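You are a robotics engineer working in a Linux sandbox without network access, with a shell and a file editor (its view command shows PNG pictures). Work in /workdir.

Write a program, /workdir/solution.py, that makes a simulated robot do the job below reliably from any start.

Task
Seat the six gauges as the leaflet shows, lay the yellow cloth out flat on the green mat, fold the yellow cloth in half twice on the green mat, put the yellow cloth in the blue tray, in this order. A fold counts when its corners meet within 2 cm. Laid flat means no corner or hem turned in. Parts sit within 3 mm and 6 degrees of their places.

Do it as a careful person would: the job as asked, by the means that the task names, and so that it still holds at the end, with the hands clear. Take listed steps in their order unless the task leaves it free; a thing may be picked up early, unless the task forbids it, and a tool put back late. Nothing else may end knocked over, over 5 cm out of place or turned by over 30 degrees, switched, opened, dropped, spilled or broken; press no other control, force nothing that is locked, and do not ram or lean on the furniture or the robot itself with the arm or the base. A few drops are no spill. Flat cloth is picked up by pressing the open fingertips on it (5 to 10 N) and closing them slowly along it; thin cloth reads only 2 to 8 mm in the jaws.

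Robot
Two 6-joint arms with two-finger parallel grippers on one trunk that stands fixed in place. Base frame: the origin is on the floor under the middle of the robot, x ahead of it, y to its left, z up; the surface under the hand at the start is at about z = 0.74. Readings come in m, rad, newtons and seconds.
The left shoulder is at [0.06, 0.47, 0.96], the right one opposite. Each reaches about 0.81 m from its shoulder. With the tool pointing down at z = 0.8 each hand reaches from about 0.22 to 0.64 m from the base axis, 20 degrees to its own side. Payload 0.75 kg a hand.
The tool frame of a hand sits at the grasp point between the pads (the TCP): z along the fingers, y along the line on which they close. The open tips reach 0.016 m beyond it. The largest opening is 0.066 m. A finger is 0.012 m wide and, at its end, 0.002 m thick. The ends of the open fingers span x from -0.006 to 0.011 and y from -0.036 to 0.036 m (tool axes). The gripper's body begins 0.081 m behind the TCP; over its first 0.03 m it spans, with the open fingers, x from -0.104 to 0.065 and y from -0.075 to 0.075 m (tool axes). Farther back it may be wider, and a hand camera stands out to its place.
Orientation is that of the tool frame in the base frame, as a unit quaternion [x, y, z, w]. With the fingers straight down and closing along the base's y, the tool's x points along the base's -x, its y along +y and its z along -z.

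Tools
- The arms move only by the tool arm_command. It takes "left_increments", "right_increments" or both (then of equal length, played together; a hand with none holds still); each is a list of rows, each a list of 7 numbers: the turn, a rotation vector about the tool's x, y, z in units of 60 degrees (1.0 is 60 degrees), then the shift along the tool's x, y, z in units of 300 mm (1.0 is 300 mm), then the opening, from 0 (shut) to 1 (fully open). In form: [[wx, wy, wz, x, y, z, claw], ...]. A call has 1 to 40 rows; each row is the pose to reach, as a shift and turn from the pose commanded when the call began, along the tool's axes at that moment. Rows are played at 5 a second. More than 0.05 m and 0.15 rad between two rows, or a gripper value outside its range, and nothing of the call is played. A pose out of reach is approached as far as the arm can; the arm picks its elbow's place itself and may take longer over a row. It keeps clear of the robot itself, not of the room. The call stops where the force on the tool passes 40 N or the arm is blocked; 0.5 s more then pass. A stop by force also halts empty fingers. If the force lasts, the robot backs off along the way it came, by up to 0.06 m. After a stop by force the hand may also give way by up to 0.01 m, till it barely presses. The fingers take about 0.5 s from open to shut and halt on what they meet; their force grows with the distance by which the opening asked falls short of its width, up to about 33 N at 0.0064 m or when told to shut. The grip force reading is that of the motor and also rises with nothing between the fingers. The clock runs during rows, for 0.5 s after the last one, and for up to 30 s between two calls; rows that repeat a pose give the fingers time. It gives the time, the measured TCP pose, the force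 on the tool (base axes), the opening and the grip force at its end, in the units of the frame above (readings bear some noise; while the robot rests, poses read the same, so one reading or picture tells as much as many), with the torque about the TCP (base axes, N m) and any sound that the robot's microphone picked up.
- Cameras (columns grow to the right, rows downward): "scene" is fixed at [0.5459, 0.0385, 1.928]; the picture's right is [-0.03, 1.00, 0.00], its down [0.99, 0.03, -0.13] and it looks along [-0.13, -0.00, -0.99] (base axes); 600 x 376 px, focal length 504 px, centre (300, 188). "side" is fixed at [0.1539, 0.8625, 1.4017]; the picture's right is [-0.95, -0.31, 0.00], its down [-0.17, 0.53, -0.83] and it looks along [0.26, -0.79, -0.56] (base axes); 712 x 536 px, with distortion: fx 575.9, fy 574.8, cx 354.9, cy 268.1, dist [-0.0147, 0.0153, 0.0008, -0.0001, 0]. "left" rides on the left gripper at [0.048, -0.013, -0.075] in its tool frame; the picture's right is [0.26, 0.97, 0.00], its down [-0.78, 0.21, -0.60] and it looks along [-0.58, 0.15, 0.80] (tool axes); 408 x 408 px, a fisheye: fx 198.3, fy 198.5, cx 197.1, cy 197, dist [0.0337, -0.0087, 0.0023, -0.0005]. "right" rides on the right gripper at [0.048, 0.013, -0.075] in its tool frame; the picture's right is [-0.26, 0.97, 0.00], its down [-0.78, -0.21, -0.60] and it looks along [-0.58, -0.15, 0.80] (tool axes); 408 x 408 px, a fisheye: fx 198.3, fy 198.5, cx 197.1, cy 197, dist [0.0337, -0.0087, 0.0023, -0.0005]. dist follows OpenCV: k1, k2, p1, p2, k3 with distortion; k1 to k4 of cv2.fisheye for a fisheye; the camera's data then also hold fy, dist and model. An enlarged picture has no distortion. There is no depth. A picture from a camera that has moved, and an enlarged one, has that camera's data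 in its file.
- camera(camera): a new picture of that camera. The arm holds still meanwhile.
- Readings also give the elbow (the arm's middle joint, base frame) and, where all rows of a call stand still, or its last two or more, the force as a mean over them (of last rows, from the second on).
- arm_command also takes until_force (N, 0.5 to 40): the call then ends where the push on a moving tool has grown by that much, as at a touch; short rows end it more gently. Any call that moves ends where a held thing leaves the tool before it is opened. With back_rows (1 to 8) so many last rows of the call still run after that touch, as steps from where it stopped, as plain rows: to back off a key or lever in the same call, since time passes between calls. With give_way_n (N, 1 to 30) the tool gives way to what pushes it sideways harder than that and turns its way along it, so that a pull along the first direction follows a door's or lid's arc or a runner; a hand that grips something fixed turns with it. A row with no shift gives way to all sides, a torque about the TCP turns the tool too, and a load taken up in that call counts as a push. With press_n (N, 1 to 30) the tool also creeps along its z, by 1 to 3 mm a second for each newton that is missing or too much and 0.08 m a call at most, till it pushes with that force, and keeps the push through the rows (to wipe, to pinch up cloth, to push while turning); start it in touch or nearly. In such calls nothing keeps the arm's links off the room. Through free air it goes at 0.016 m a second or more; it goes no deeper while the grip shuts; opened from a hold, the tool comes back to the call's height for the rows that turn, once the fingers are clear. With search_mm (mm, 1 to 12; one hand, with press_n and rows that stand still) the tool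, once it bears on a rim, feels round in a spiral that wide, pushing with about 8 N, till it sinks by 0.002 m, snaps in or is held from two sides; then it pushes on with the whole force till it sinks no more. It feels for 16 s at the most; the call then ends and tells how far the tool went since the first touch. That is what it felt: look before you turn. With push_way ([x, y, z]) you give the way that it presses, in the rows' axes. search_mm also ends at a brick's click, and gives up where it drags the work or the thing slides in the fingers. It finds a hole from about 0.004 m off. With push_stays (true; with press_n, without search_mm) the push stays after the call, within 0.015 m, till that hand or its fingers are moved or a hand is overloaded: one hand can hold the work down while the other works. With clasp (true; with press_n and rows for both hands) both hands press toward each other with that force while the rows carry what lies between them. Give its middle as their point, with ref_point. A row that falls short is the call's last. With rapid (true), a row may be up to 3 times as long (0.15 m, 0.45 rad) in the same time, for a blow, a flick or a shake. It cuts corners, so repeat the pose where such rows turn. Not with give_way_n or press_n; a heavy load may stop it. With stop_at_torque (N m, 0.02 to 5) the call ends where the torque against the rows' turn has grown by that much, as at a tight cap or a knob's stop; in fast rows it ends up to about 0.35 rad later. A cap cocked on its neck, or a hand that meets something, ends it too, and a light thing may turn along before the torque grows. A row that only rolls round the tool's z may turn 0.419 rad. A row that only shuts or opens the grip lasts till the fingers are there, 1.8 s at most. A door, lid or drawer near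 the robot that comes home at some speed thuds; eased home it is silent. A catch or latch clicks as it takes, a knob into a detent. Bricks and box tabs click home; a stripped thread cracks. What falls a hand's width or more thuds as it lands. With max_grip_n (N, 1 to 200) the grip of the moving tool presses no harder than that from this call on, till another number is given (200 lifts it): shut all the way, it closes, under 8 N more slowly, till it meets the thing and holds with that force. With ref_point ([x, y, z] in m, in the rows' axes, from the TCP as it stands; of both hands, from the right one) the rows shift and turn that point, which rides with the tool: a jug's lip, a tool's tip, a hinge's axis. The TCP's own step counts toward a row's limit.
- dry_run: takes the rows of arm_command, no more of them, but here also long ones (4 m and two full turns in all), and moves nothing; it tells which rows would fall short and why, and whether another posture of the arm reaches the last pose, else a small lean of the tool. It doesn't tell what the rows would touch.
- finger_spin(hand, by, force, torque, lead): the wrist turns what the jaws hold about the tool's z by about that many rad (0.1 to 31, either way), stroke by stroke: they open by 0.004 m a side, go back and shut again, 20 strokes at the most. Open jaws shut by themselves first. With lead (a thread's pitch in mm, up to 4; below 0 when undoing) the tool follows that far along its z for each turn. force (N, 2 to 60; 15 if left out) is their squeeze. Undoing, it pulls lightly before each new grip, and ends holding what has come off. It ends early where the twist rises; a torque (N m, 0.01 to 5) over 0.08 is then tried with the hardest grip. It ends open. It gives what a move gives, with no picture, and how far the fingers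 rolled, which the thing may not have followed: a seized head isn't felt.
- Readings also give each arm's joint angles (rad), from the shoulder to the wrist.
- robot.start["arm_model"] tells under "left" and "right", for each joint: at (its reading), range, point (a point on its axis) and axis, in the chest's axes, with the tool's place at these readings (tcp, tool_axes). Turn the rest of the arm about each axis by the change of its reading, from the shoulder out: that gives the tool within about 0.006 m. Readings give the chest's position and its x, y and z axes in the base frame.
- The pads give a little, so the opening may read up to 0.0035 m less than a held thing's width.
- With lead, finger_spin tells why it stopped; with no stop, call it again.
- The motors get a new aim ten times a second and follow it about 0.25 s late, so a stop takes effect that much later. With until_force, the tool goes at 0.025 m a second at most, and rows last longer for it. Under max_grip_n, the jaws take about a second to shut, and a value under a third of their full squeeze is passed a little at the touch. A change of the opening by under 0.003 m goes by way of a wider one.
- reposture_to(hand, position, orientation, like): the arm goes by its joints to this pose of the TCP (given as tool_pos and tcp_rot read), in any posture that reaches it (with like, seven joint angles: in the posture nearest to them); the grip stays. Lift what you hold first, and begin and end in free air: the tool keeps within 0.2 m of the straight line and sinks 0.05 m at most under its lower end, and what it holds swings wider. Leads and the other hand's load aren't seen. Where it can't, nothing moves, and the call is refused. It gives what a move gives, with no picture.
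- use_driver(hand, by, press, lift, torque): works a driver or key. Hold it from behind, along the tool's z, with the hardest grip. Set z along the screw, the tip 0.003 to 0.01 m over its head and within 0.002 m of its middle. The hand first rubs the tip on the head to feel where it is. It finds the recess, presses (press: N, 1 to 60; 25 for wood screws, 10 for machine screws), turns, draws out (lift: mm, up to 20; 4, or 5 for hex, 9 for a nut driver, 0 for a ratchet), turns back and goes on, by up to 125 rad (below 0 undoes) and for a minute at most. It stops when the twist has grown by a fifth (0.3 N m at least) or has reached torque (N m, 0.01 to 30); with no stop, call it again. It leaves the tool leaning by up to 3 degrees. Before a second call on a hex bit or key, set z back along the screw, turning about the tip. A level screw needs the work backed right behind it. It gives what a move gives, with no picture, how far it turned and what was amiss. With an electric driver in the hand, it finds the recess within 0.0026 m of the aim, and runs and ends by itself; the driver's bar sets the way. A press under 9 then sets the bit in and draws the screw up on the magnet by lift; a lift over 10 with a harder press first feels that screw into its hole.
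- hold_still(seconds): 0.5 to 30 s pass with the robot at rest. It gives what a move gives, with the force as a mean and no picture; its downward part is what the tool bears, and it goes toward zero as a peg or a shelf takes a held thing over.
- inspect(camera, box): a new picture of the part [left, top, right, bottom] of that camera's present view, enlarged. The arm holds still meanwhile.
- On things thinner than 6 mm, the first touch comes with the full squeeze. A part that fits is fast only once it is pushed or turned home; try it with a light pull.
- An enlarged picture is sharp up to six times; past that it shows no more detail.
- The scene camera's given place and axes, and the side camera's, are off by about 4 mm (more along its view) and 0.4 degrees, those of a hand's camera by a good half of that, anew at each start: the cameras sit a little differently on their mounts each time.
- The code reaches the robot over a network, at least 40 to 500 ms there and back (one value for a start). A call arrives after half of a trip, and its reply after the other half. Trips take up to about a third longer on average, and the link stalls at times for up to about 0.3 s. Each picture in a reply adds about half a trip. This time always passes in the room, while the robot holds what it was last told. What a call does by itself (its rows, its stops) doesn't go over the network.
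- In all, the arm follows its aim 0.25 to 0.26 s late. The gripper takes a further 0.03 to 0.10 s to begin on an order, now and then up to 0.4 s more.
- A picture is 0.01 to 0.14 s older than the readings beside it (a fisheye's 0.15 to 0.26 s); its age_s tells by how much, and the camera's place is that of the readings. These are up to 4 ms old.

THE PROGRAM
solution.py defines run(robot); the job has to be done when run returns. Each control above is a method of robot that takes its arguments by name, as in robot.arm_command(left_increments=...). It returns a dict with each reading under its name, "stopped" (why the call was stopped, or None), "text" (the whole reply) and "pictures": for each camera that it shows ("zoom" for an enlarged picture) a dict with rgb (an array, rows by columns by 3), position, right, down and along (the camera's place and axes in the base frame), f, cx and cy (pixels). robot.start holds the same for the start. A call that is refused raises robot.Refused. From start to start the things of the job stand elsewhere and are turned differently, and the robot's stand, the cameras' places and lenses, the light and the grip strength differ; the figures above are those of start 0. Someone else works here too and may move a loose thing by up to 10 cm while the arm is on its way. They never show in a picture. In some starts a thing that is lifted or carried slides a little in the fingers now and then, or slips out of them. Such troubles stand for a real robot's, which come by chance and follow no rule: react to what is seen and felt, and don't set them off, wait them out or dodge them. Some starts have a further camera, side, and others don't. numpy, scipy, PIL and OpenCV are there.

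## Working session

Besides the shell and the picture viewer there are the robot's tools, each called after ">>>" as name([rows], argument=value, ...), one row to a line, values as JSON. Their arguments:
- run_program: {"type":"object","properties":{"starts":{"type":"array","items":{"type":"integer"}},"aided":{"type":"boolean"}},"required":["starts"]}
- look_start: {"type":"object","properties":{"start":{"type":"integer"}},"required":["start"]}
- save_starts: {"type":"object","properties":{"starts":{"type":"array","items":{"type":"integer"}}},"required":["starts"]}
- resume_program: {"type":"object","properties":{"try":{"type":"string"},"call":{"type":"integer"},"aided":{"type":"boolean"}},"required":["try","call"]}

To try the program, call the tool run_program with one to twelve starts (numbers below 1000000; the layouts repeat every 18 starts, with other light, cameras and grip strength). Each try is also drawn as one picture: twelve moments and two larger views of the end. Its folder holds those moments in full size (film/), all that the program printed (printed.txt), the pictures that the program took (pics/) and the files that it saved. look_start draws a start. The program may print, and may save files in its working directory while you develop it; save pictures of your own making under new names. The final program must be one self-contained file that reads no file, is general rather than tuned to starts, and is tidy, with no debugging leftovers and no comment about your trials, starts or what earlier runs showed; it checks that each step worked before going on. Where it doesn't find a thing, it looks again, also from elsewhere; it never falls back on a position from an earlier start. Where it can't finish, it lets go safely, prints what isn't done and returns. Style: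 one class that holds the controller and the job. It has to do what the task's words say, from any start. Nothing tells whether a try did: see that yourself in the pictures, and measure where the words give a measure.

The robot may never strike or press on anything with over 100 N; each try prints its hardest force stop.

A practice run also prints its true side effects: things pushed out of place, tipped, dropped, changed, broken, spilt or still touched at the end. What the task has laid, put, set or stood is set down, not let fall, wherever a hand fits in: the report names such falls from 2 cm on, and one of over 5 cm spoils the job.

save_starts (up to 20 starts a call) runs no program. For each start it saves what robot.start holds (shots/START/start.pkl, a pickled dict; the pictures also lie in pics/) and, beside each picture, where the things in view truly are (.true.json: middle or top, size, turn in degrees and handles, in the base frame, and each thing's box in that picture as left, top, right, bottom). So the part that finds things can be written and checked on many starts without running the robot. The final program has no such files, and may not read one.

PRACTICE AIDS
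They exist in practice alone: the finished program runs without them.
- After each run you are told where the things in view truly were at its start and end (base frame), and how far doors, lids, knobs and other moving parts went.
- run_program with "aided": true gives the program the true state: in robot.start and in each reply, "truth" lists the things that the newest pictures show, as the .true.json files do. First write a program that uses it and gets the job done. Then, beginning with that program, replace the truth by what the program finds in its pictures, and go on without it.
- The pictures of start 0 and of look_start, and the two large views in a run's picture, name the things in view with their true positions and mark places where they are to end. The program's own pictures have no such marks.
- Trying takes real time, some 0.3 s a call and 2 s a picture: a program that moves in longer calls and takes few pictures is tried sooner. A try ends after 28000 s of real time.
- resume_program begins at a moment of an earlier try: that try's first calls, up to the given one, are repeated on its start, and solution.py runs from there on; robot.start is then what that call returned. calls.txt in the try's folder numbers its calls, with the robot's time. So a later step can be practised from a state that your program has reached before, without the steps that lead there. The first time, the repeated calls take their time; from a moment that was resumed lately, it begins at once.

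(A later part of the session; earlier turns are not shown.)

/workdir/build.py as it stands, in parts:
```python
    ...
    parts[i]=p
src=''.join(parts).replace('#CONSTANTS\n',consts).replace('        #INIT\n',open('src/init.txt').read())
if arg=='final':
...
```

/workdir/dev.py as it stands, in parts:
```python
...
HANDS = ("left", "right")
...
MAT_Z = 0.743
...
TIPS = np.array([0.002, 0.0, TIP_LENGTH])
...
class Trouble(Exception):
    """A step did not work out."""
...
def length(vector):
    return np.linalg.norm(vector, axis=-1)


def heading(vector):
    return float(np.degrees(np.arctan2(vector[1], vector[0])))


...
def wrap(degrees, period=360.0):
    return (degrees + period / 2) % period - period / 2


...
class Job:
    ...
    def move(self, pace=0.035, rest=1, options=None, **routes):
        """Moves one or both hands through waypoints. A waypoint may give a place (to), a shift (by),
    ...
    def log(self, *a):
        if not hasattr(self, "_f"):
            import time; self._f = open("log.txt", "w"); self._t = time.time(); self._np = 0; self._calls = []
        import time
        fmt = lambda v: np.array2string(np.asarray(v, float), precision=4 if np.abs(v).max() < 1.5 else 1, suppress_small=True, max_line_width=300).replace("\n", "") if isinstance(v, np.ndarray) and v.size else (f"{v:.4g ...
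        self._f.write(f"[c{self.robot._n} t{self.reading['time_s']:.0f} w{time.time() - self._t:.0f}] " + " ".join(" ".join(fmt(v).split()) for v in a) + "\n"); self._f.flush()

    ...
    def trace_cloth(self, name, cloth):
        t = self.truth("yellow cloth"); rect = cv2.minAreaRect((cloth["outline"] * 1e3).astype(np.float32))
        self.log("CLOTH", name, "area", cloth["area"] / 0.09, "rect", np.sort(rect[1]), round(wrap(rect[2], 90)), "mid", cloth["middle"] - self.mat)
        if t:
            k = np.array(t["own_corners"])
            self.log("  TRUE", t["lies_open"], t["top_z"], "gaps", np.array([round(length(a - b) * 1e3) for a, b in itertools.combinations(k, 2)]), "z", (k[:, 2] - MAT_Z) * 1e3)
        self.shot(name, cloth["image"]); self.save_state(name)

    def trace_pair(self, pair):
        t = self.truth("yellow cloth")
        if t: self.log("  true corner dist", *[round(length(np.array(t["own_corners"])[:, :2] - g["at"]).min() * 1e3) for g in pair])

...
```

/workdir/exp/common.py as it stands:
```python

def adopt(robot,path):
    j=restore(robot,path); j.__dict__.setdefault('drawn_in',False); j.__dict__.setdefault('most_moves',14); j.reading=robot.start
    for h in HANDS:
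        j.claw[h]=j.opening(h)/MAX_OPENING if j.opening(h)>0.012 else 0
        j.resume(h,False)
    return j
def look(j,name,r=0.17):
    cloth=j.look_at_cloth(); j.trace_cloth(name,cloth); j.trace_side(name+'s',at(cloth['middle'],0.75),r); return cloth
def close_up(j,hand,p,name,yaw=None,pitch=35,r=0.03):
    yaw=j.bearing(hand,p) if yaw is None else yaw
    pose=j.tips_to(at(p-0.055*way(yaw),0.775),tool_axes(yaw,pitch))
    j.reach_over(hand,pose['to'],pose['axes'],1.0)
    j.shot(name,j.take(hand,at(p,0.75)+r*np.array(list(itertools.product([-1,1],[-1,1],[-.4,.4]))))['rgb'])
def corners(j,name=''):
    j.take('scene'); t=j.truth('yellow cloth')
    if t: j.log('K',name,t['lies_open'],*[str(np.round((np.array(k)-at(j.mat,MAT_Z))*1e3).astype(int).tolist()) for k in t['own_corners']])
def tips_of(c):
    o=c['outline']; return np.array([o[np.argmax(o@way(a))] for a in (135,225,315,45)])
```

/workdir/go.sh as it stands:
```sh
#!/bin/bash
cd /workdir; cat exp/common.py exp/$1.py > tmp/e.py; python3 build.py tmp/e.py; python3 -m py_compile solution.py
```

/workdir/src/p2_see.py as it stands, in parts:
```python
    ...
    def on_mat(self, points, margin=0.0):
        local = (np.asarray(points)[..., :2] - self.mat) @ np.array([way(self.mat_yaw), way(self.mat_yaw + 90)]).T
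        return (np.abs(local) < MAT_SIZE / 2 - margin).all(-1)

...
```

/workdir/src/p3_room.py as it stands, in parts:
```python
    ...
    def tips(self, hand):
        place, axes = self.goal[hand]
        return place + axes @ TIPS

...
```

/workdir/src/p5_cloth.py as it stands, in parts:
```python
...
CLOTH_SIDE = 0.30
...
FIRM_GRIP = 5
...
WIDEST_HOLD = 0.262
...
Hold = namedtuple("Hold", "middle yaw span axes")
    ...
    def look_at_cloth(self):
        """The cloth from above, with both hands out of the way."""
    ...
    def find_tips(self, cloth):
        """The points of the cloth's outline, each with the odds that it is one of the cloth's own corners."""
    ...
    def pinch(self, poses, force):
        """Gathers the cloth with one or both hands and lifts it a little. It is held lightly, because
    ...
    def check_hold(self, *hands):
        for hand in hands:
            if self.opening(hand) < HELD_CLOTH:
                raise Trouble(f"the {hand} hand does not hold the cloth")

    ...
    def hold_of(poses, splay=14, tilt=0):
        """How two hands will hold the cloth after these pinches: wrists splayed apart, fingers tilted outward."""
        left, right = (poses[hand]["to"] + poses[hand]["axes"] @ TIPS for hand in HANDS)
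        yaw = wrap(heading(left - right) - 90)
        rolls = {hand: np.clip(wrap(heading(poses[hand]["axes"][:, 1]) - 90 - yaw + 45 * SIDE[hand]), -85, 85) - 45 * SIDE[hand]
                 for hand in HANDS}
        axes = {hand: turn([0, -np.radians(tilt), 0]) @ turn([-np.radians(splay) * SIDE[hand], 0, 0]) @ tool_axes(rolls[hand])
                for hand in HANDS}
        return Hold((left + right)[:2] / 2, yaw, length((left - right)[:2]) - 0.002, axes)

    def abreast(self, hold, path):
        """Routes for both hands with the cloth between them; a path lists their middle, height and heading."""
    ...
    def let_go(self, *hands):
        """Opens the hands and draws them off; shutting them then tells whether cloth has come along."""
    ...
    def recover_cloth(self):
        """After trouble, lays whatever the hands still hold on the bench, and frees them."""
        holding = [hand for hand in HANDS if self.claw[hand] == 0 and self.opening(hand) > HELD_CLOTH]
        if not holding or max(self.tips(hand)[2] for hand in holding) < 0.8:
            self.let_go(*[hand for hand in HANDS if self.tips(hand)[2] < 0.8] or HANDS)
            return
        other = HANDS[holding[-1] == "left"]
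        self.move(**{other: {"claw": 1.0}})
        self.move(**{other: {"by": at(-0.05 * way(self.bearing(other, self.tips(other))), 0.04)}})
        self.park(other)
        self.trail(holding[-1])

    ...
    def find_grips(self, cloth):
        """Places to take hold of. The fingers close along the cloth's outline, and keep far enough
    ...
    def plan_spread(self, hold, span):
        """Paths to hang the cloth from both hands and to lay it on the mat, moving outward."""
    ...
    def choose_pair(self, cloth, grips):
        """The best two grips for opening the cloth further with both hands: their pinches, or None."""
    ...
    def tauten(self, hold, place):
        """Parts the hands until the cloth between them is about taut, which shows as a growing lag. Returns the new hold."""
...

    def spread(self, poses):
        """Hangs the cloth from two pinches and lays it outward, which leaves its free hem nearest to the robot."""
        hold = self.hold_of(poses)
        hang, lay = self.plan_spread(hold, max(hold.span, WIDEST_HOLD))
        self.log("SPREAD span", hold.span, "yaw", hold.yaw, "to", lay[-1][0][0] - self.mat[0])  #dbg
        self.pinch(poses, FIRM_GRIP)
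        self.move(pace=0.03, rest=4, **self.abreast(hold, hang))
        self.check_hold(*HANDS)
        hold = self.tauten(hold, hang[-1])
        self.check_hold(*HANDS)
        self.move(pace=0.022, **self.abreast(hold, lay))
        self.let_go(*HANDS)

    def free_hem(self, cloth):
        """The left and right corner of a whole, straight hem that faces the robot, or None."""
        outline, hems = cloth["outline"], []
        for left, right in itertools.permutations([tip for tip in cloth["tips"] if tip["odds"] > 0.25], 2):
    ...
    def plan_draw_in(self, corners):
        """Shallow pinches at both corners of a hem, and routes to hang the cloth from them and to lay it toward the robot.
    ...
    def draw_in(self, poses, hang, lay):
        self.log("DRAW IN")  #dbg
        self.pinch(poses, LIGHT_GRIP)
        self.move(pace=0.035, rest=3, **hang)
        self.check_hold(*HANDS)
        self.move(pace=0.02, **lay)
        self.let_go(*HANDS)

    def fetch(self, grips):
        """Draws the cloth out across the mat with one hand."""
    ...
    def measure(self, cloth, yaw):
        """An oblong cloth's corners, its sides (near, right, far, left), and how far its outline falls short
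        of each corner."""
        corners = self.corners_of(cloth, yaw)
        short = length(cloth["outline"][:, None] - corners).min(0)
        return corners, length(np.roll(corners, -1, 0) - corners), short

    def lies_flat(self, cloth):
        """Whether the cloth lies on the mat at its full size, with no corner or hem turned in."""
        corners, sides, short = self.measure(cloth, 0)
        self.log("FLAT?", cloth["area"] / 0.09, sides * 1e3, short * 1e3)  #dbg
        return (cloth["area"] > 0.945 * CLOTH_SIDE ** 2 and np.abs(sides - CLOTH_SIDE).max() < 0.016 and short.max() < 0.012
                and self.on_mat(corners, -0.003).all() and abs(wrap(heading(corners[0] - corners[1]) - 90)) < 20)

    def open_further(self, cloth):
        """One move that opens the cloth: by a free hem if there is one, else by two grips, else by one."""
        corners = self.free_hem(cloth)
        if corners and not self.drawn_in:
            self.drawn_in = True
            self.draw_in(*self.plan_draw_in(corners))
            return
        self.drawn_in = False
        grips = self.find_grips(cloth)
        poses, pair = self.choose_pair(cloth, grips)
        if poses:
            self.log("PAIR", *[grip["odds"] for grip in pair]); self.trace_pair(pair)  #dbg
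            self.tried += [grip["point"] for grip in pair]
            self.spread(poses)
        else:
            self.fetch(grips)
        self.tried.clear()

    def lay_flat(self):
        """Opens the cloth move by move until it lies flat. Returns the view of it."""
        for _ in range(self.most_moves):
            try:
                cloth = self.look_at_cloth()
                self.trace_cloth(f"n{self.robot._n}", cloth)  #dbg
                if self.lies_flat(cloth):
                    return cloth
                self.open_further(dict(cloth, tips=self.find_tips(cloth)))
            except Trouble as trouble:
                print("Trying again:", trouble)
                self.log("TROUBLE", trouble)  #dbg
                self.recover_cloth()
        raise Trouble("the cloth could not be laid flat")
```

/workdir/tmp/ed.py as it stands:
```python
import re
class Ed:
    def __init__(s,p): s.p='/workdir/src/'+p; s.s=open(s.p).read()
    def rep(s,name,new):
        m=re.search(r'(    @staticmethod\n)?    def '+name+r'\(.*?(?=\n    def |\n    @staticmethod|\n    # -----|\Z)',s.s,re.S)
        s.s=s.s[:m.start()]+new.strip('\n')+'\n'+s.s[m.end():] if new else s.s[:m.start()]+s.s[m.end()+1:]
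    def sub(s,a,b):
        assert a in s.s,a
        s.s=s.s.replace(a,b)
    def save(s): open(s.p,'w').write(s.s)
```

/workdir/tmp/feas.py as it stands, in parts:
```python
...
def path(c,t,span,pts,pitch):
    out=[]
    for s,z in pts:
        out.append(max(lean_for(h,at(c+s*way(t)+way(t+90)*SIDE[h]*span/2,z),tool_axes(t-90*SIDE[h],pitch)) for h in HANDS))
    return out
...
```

View /workdir/tmp/sheet.png

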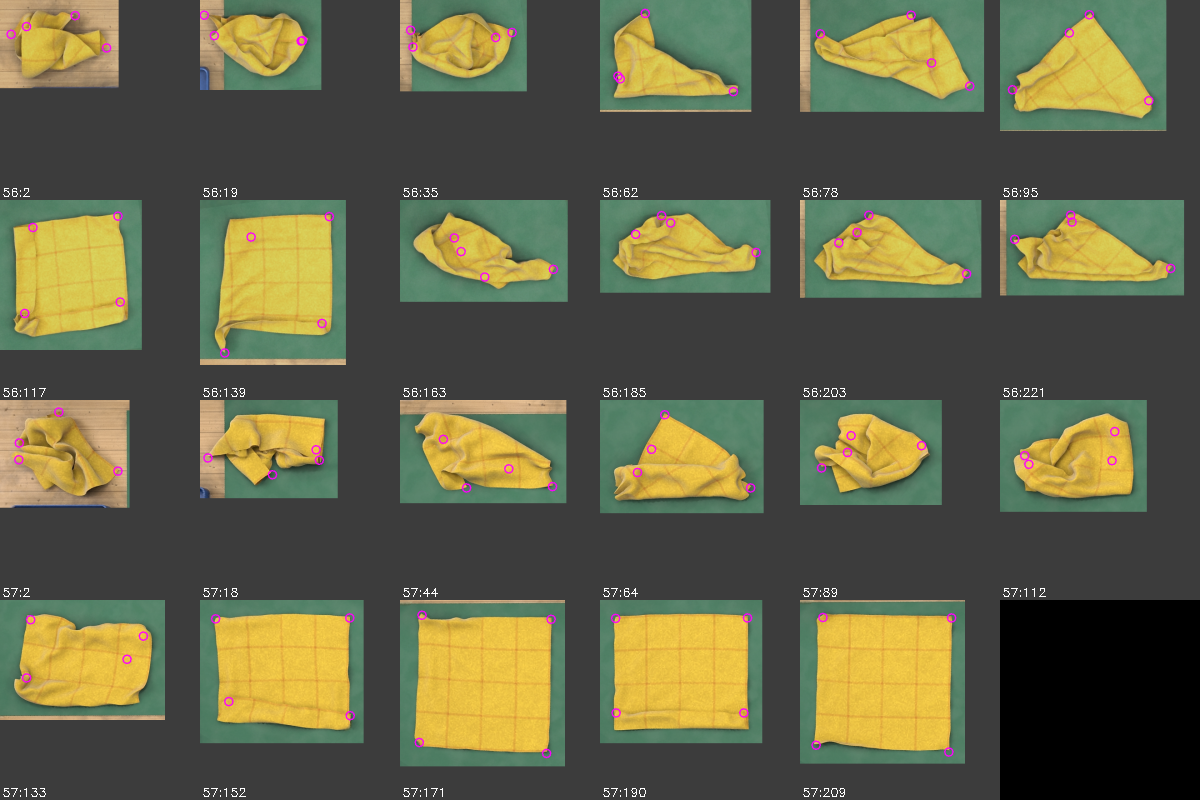

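```bash
cd /workdir && grep -h "TAUT\|WIDE" runs/08[78]*/log.txt | cut -c1-120; for r in 087 088; do grep -h -B6 "TROUBLE" runs/$r*/log.txt | grep " mv " | sed 's/ e\[[^]]*\]//g' | cut -c1-150; done
```

```text
[c54 t362 w207] WIDE 0.262 [-4.7 -1.8 -1.9 1.1 2.7 6.1]
[c87 t441 w315] WIDE 0.2746 []
[c109 t483 w369] TAUT 0.2503 [-1.7 3. 7. 9.9]
[c131 t529 w434] TAUT 0.2537 [-1.1 2.2 6.6 3.5 9.8]
[c177 t616 w544] WIDE 0.262 [-3.9 -3. -1.8 -1.6]
[c195 t654 w595] WIDE 0.261 [-5.6]
[c213 t700 w666] WIDE 0.2686 []
[c230 t742 w727] WIDE 0.2712 []
[c56 t347 w193] WIDE 0.2611 [-4.6]
[c104 t448 w466] TAUT 0.2133 [-3.6 -3.6 -1.8 0.7 4.7 8.7]
[c124 t489 w587] WIDE 0.2572 [-1.1 0.6 5.1]
[c144 t528 w687] WIDE 0.262 [-2.2]
[c181 t601 w859] WIDE 0.266 []
[c147 t560 w468] mv 4 l:[0.366,-0.011,0.781] F[7,-12,-8] w2.5 g6.7 r:[0.374,-0.223,0.779] F[2,3,-11] w2.2 g5.0
[c148 t565 w474] mv 17 l:[0.331,-0.015,1.082] F[15,-26,10] w2.5 g7.2 r:[0.333,-0.232,1.087] F[13,9,6] w2.0 g4.8
[c149 t566 w476] mv 2 l:[0.33,-0.012,1.085] F[-1,-2,-10] w2.5 g6.4 r:[0.332,-0.235,1.086] F[13,14,6] w2.0 g4.3
[c150 t567 w478] mv 2 l:[0.329,-0.011,1.086] F[5,-16,-1] w2.5 g6.3 r:[0.331,-0.237,1.086] F[14,16,5] w2.0 g4.8
[c151 t568 w481] mv 2 l:[0.334,-0.003,1.087] F[4,-8,6] w2.5 g6.6 r:[0.332,-0.246,1.087] F[0,1,1] w0.8 g0.1 stopped in row 2 (right hand): the held thi
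[c27 t296 w92] mv 18 l:[0.391,0.021,1.088] F[6,-8,-3] w2.9 g6.0 r:[0.393,-0.177,1.086] F[-16,-12,-12] w2.2 g5.2
[c28 t297 w93] mv 2 l:[0.39,0.025,1.086] F[18,-22,10] w2.9 g6.1 r:[0.393,-0.182,1.085] F[19,13,8] w2.2 g4.8
[c29 t298 w95] mv 2 l:[0.39,0.028,1.086] F[3,-6,-4] w2.9 g5.8 r:[0.393,-0.184,1.085] F[17,14,10] w2.2 g4.7
[c30 t299 w98] mv 2 l:[0.391,0.033,1.088] F[8,-10,6] w2.9 g5.5 r:[0.394,-0.19,1.085] F[17,12,8] w1.9 g4.6
[c31 t300 w100] mv 2 l:[0.39,0.038,1.091] F[-15,15,-11] w2.9 g5.9 r:[0.393,-0.193,1.085] F[17,14,9] w1.9 g4.8
[c32 t301 w102] mv 2 l:[0.392,0.042,1.09] F[9,-10,8] w2.9 g5.3 r:[0.393,-0.198,1.085] F[1,0,0] w0.0 g0.0 stopped in row 2 (right hand): the held thing
[c73 t390 w304] mv 20 l:[0.388,0.022,1.086] F[6,-4,-5] w2.9 g5.3 r:[0.385,-0.179,1.086] F[6,5,-1] w11.5 g5.6
[c74 t391 w307] mv 2 l:[0.388,0.026,1.088] F[1,-4,-4] w2.9 g5.3 r:[0.386,-0.182,1.086] F[16,13,8] w11.5 g6.0
[c75 t392 w311] mv 2 l:[0.387,0.029,1.084] F[17,-22,10] w2.9 g5.7 r:[0.385,-0.186,1.086] F[16,14,7] w11.8 g5.5
[c76 t393 w315] mv 2 l:[0.386,0.031,1.087] F[-3,0,-8] w2.9 g5.3 r:[0.384,-0.188,1.086] F[16,16,9] w11.8 g6.3
[c77 t394 w319] mv 2 l:[0.388,0.038,1.088] F[-2,0,0] w2.9 g5.5 r:[0.386,-0.197,1.086] F[-5,-3,-5] w0.0 g17.7 stopped in row 2 (right hand): the held t
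```

```bash
cd /workdir && python3 - <<'EOF'
import sys; sys.path.insert(0,'tmp')
from ed import Ed
e=Ed('p5_cloth.py')
e.rep('tauten','''    def tauten(self, hold):
        """Parts the hands low over the bench until the cloth between them is about taut, which shows as a growing lag.
        Returns the new hold."""
        def lag():
            left, right = (place + axes @ TIPS for place, axes in map(self.pose, HANDS))
            return hold.span - length(left - right)

        place, lags = [(hold.middle, MAT_Z + 0.06, hold.yaw)], []
        while hold.span < WIDEST_HOLD - 0.005:
            wider = hold._replace(span=min(WIDEST_HOLD, hold.span + 0.009 * bool(lags)))
            try:
                routes = self.abreast(wider, place)
            except Trouble:
                break
            hold = wider
            self.move(pace=0.02, **routes)
            lags.append(lag())
            if lags[-1] > max(0.006, min(lags[-3:]) + 0.005):
                self.log("TAUT", hold.span, np.array(lags[-6:]) * 1e3)  #dbg
                return hold._replace(span=hold.span - lags[-1] - 0.006)
        self.log("WIDE", hold.span, np.array(lags[-6:]) * 1e3)  #dbg
        return hold
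''')
e.rep('spread','''    def spread(self, poses):
        """Hangs the cloth from two pinches and lays it outward, which leaves its free hem nearest to the robot."""
        hold = self.hold_of(poses)
        hang, lay = self.plan_spread(hold, max(hold.span, WIDEST_HOLD))
        self.log("SPREAD span", hold.span, "yaw", hold.yaw, "to", lay[-1][0][0] - self.mat[0])  #dbg
        self.pinch(poses, FIRM_GRIP)
        may_tauten, self.slipped = not self.slipped, True
        if may_tauten:
            hold = self.tauten(hold)
        self.check_hold(*HANDS)
        self.move(pace=0.035, rest=4, **self.abreast(hold, hang))
        self.check_hold(*HANDS)
        self.slipped = False
        self.move(pace=0.025, **self.abreast(hold, lay))
        self.let_go(*HANDS)
''')
e.sub('''        return Hold((left + right)[:2] / 2, yaw, length((left - right)[:2]) - 0.002, axes)''','''        return Hold((left + right)[:2] / 2, yaw, length((left - right)[:2]) - 0.005, axes)''')
e.sub('''for hand in holding) < 0.8:
            self.let_go(*[hand for hand in HANDS if self.tips(hand)[2] < 0.8] or HANDS)''','''for hand in holding) < 0.83:
            self.let_go(*[hand for hand in HANDS if self.tips(hand)[2] < 0.83] or HANDS)''')
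e.rep('lies_flat','''    def lies_flat(self, cloth, slack):
        """Whether the cloth lies on the mat at its full size, with no corner or hem turned in; slack widens the limits."""
        corners, sides, short = self.measure(cloth, 0)
        self.log("FLAT?", cloth["area"] / 0.09, sides * 1e3, short * 1e3)  #dbg
        return (cloth["area"] > (0.955 - 2 * slack) * CLOTH_SIDE ** 2 and np.abs(sides - CLOTH_SIDE).max() < 0.018 + slack
                and short.max() < 0.012 + slack / 2 and self.on_mat(corners, -slack).all()
                and abs(wrap(heading(corners[0] - corners[1]) - 90)) < 20)
''')
e.rep('open_further','''    def open_further(self, cloth, stuck):
        """One move that opens the cloth: by a free hem if there is one, else by two grips, else by one."""
        corners = self.free_hem(cloth)
        if corners and not self.drawn_in:
            self.drawn_in = True
            self.draw_in(*self.plan_draw_in(corners))
            return
        self.drawn_in = False
        grips = self.find_grips(cloth)
        poses, pair = (None, None) if stuck else self.choose_pair(cloth, grips)
        if poses:
            self.log("PAIR", *[grip["odds"] for grip in pair]); self.trace_pair(pair)  #dbg
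            self.tried += [grip["point"] for grip in pair]
            self.spread(poses)
        else:
            self.fetch(grips)
        self.tried.clear()
''')
e.rep('lay_flat','''    def lay_flat(self):
        """Opens the cloth move by move until it lies flat. Returns the view of it."""
        shares = []
        for _ in range(self.most_moves):
            try:
                cloth = self.look_at_cloth()
                self.trace_cloth(f"n{self.robot._n}", cloth)  #dbg
                if self.lies_flat(cloth, min(0.02, 0.003 * sum(share > 0.9 for share in shares))):
                    return cloth
                shares.append(cloth["area"] / CLOTH_SIDE ** 2)
                stuck = len(shares) > 3 and shares[-1] < 0.55 and np.ptp(shares[-3:]) < 0.05
                if stuck:
                    shares.append(0)
                self.open_further(dict(cloth, tips=self.find_tips(cloth)), stuck)
            except Trouble as trouble:
                print("Trying again:", trouble)
                self.log("TROUBLE", trouble)  #dbg
                self.recover_cloth()
        raise Trouble("the cloth could not be laid flat")
''')
e.save()
s=open('src/init.txt').read().replace("self.drawn_in = False","self.drawn_in = self.slipped = False"); open('src/init.txt','w').write(s)
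s=open('exp/common.py').read().replace("j.__dict__.setdefault('most_moves',14)","j.__dict__.setdefault('most_moves',14); j.__dict__.setdefault('slipped',False)"); open('exp/common.py','w').write(s)
EOF
cat src/p3_room.py; grep -n "def gripper_shape" -A14 src/p2_see.py src/p3_room.py | head -5; grep -n "def on_mat" -A8 src/p2_see.py; grep -n "def ground" -A6 src/p2_see.py
```

```text
    # ---------------------------------------------------------------- keeping clear

    @staticmethod
    def gripper_shape(opening):
        """Points on the gripper's outside, in tool axes."""
        def block(x, y, z, counts):
            return list(itertools.product(*(np.linspace(*span, count) for span, count in zip((x, y, z), counts))))

        points = (block((-0.035, 0.035), (-0.075, 0.075), (-0.072, -0.105), (5, 9, 2))
                  + block((0.03, 0.062), (-0.025, 0.025), (-0.066, -0.09), (3, 4, 2))
                  + block((-0.11, -0.03), (-0.025, 0.025), (-0.095, -0.14), (5, 3, 2))
                  + block((-0.035, 0.035), (-0.035, 0.035), (-0.12, -0.22), (3, 3, 4)))
        for z in np.linspace(TIP_LENGTH, -0.065, 9):
            flare = min(1.0, (TIP_LENGTH - z) / 0.061)
            for side in (-1, 1):
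                points += block((-0.005 - 0.018 * flare, 0.009 + 0.018 * flare),
                                (side * opening / 2, side * (opening / 2 + 0.003 + 0.027 * flare)), (z, z), (4, 3, 1))
        return np.array(points)

    def clearance(self, place, axes, opening, posts):
        """The least gap between the gripper and upright posts, each given as (x, y, radius, top)."""
        points, posts = place + self.gripper_shape(opening) @ axes.T, np.reshape(posts, (-1, 4))
        posts = posts[length(posts[:, :2] - place[:2]) < 0.25]
        points = points[points[:, 2] < posts[:, 3].max(initial=0) + 0.03]
        beside = length(points[:, None, :2] - posts[:, :2]) - posts[:, 2]
        above = points[:, 2:] - posts[:, 3]
        return np.where((beside > 0) & (above > 0), np.hypot(beside, above), np.maximum(beside, above)).min(initial=0.03)

    def hand_gap(self, poses):
        """The least gap between the two grippers at these poses."""
        one, other = (place + self.gripper_shape(0.05)[::2] @ axes.T for place, axes in poses)
        return length(one[:, None] - other).min()

    @staticmethod
    def tips_to(point, axes, **more):
        """A waypoint that brings the fingertips, rather than the grasp point, to a point."""
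        return {"to": np.asarray(point) - axes @ TIPS, "axes": axes, **more}

    def tips(self, hand):
        place, axes = self.goal[hand]
        return place + axes @ TIPS

    def reach_over(self, hand, place, axes, claw):
        """Brings a hand down to a pose from above."""
        now, now_axes = self.goal[hand]
        route = [{"to": at(now, max(now[2], 0.88)), "claw": claw}] if now[2] < 0.88 and length((place - now)[:2]) > 0.05 else []
        if length((place - now)[:2]) > 0.05:
            route.append({"to": at(place, max(place[2], 0.89)), "axes": axes, "claw": claw})
        self.move(**{hand: route + [{"to": place, "axes": axes, "claw": claw}]})

src/p3_room.py:4:    def gripper_shape(opening):
src/p3_room.py-5-        """Points on the gripper's outside, in tool axes."""
src/p3_room.py-6-        def block(x, y, z, counts):
src/p3_room.py-7-            return list(itertools.product(*(np.linspace(*span, count) for span, count in zip((x, y, z), counts))))
src/p3_room.py-8-
201:    def on_mat(self, points, margin=0.0):
202-        local = (np.asarray(points)[..., :2] - self.mat) @ np.array([way(self.mat_yaw), way(self.mat_yaw + 90)]).T
203-        return (np.abs(local) < MAT_SIZE / 2 - margin).all(-1)
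204-
205-    def ground(self, point):
206-        return MAT_Z if self.on_mat(point) else TABLE_Z
207-
208-    # ---------------------------------------------------------------- where a hand truly is
209-
205:    def ground(self, point):
206-        return MAT_Z if self.on_mat(point) else TABLE_Z
207-
208-    # ---------------------------------------------------------------- where a hand truly is
209-
210-    def map_view(self, place, axes, rays, pixel_angle):
211-        """The map as a camera would see it, which pixels show bare bench, and their distances."""
```

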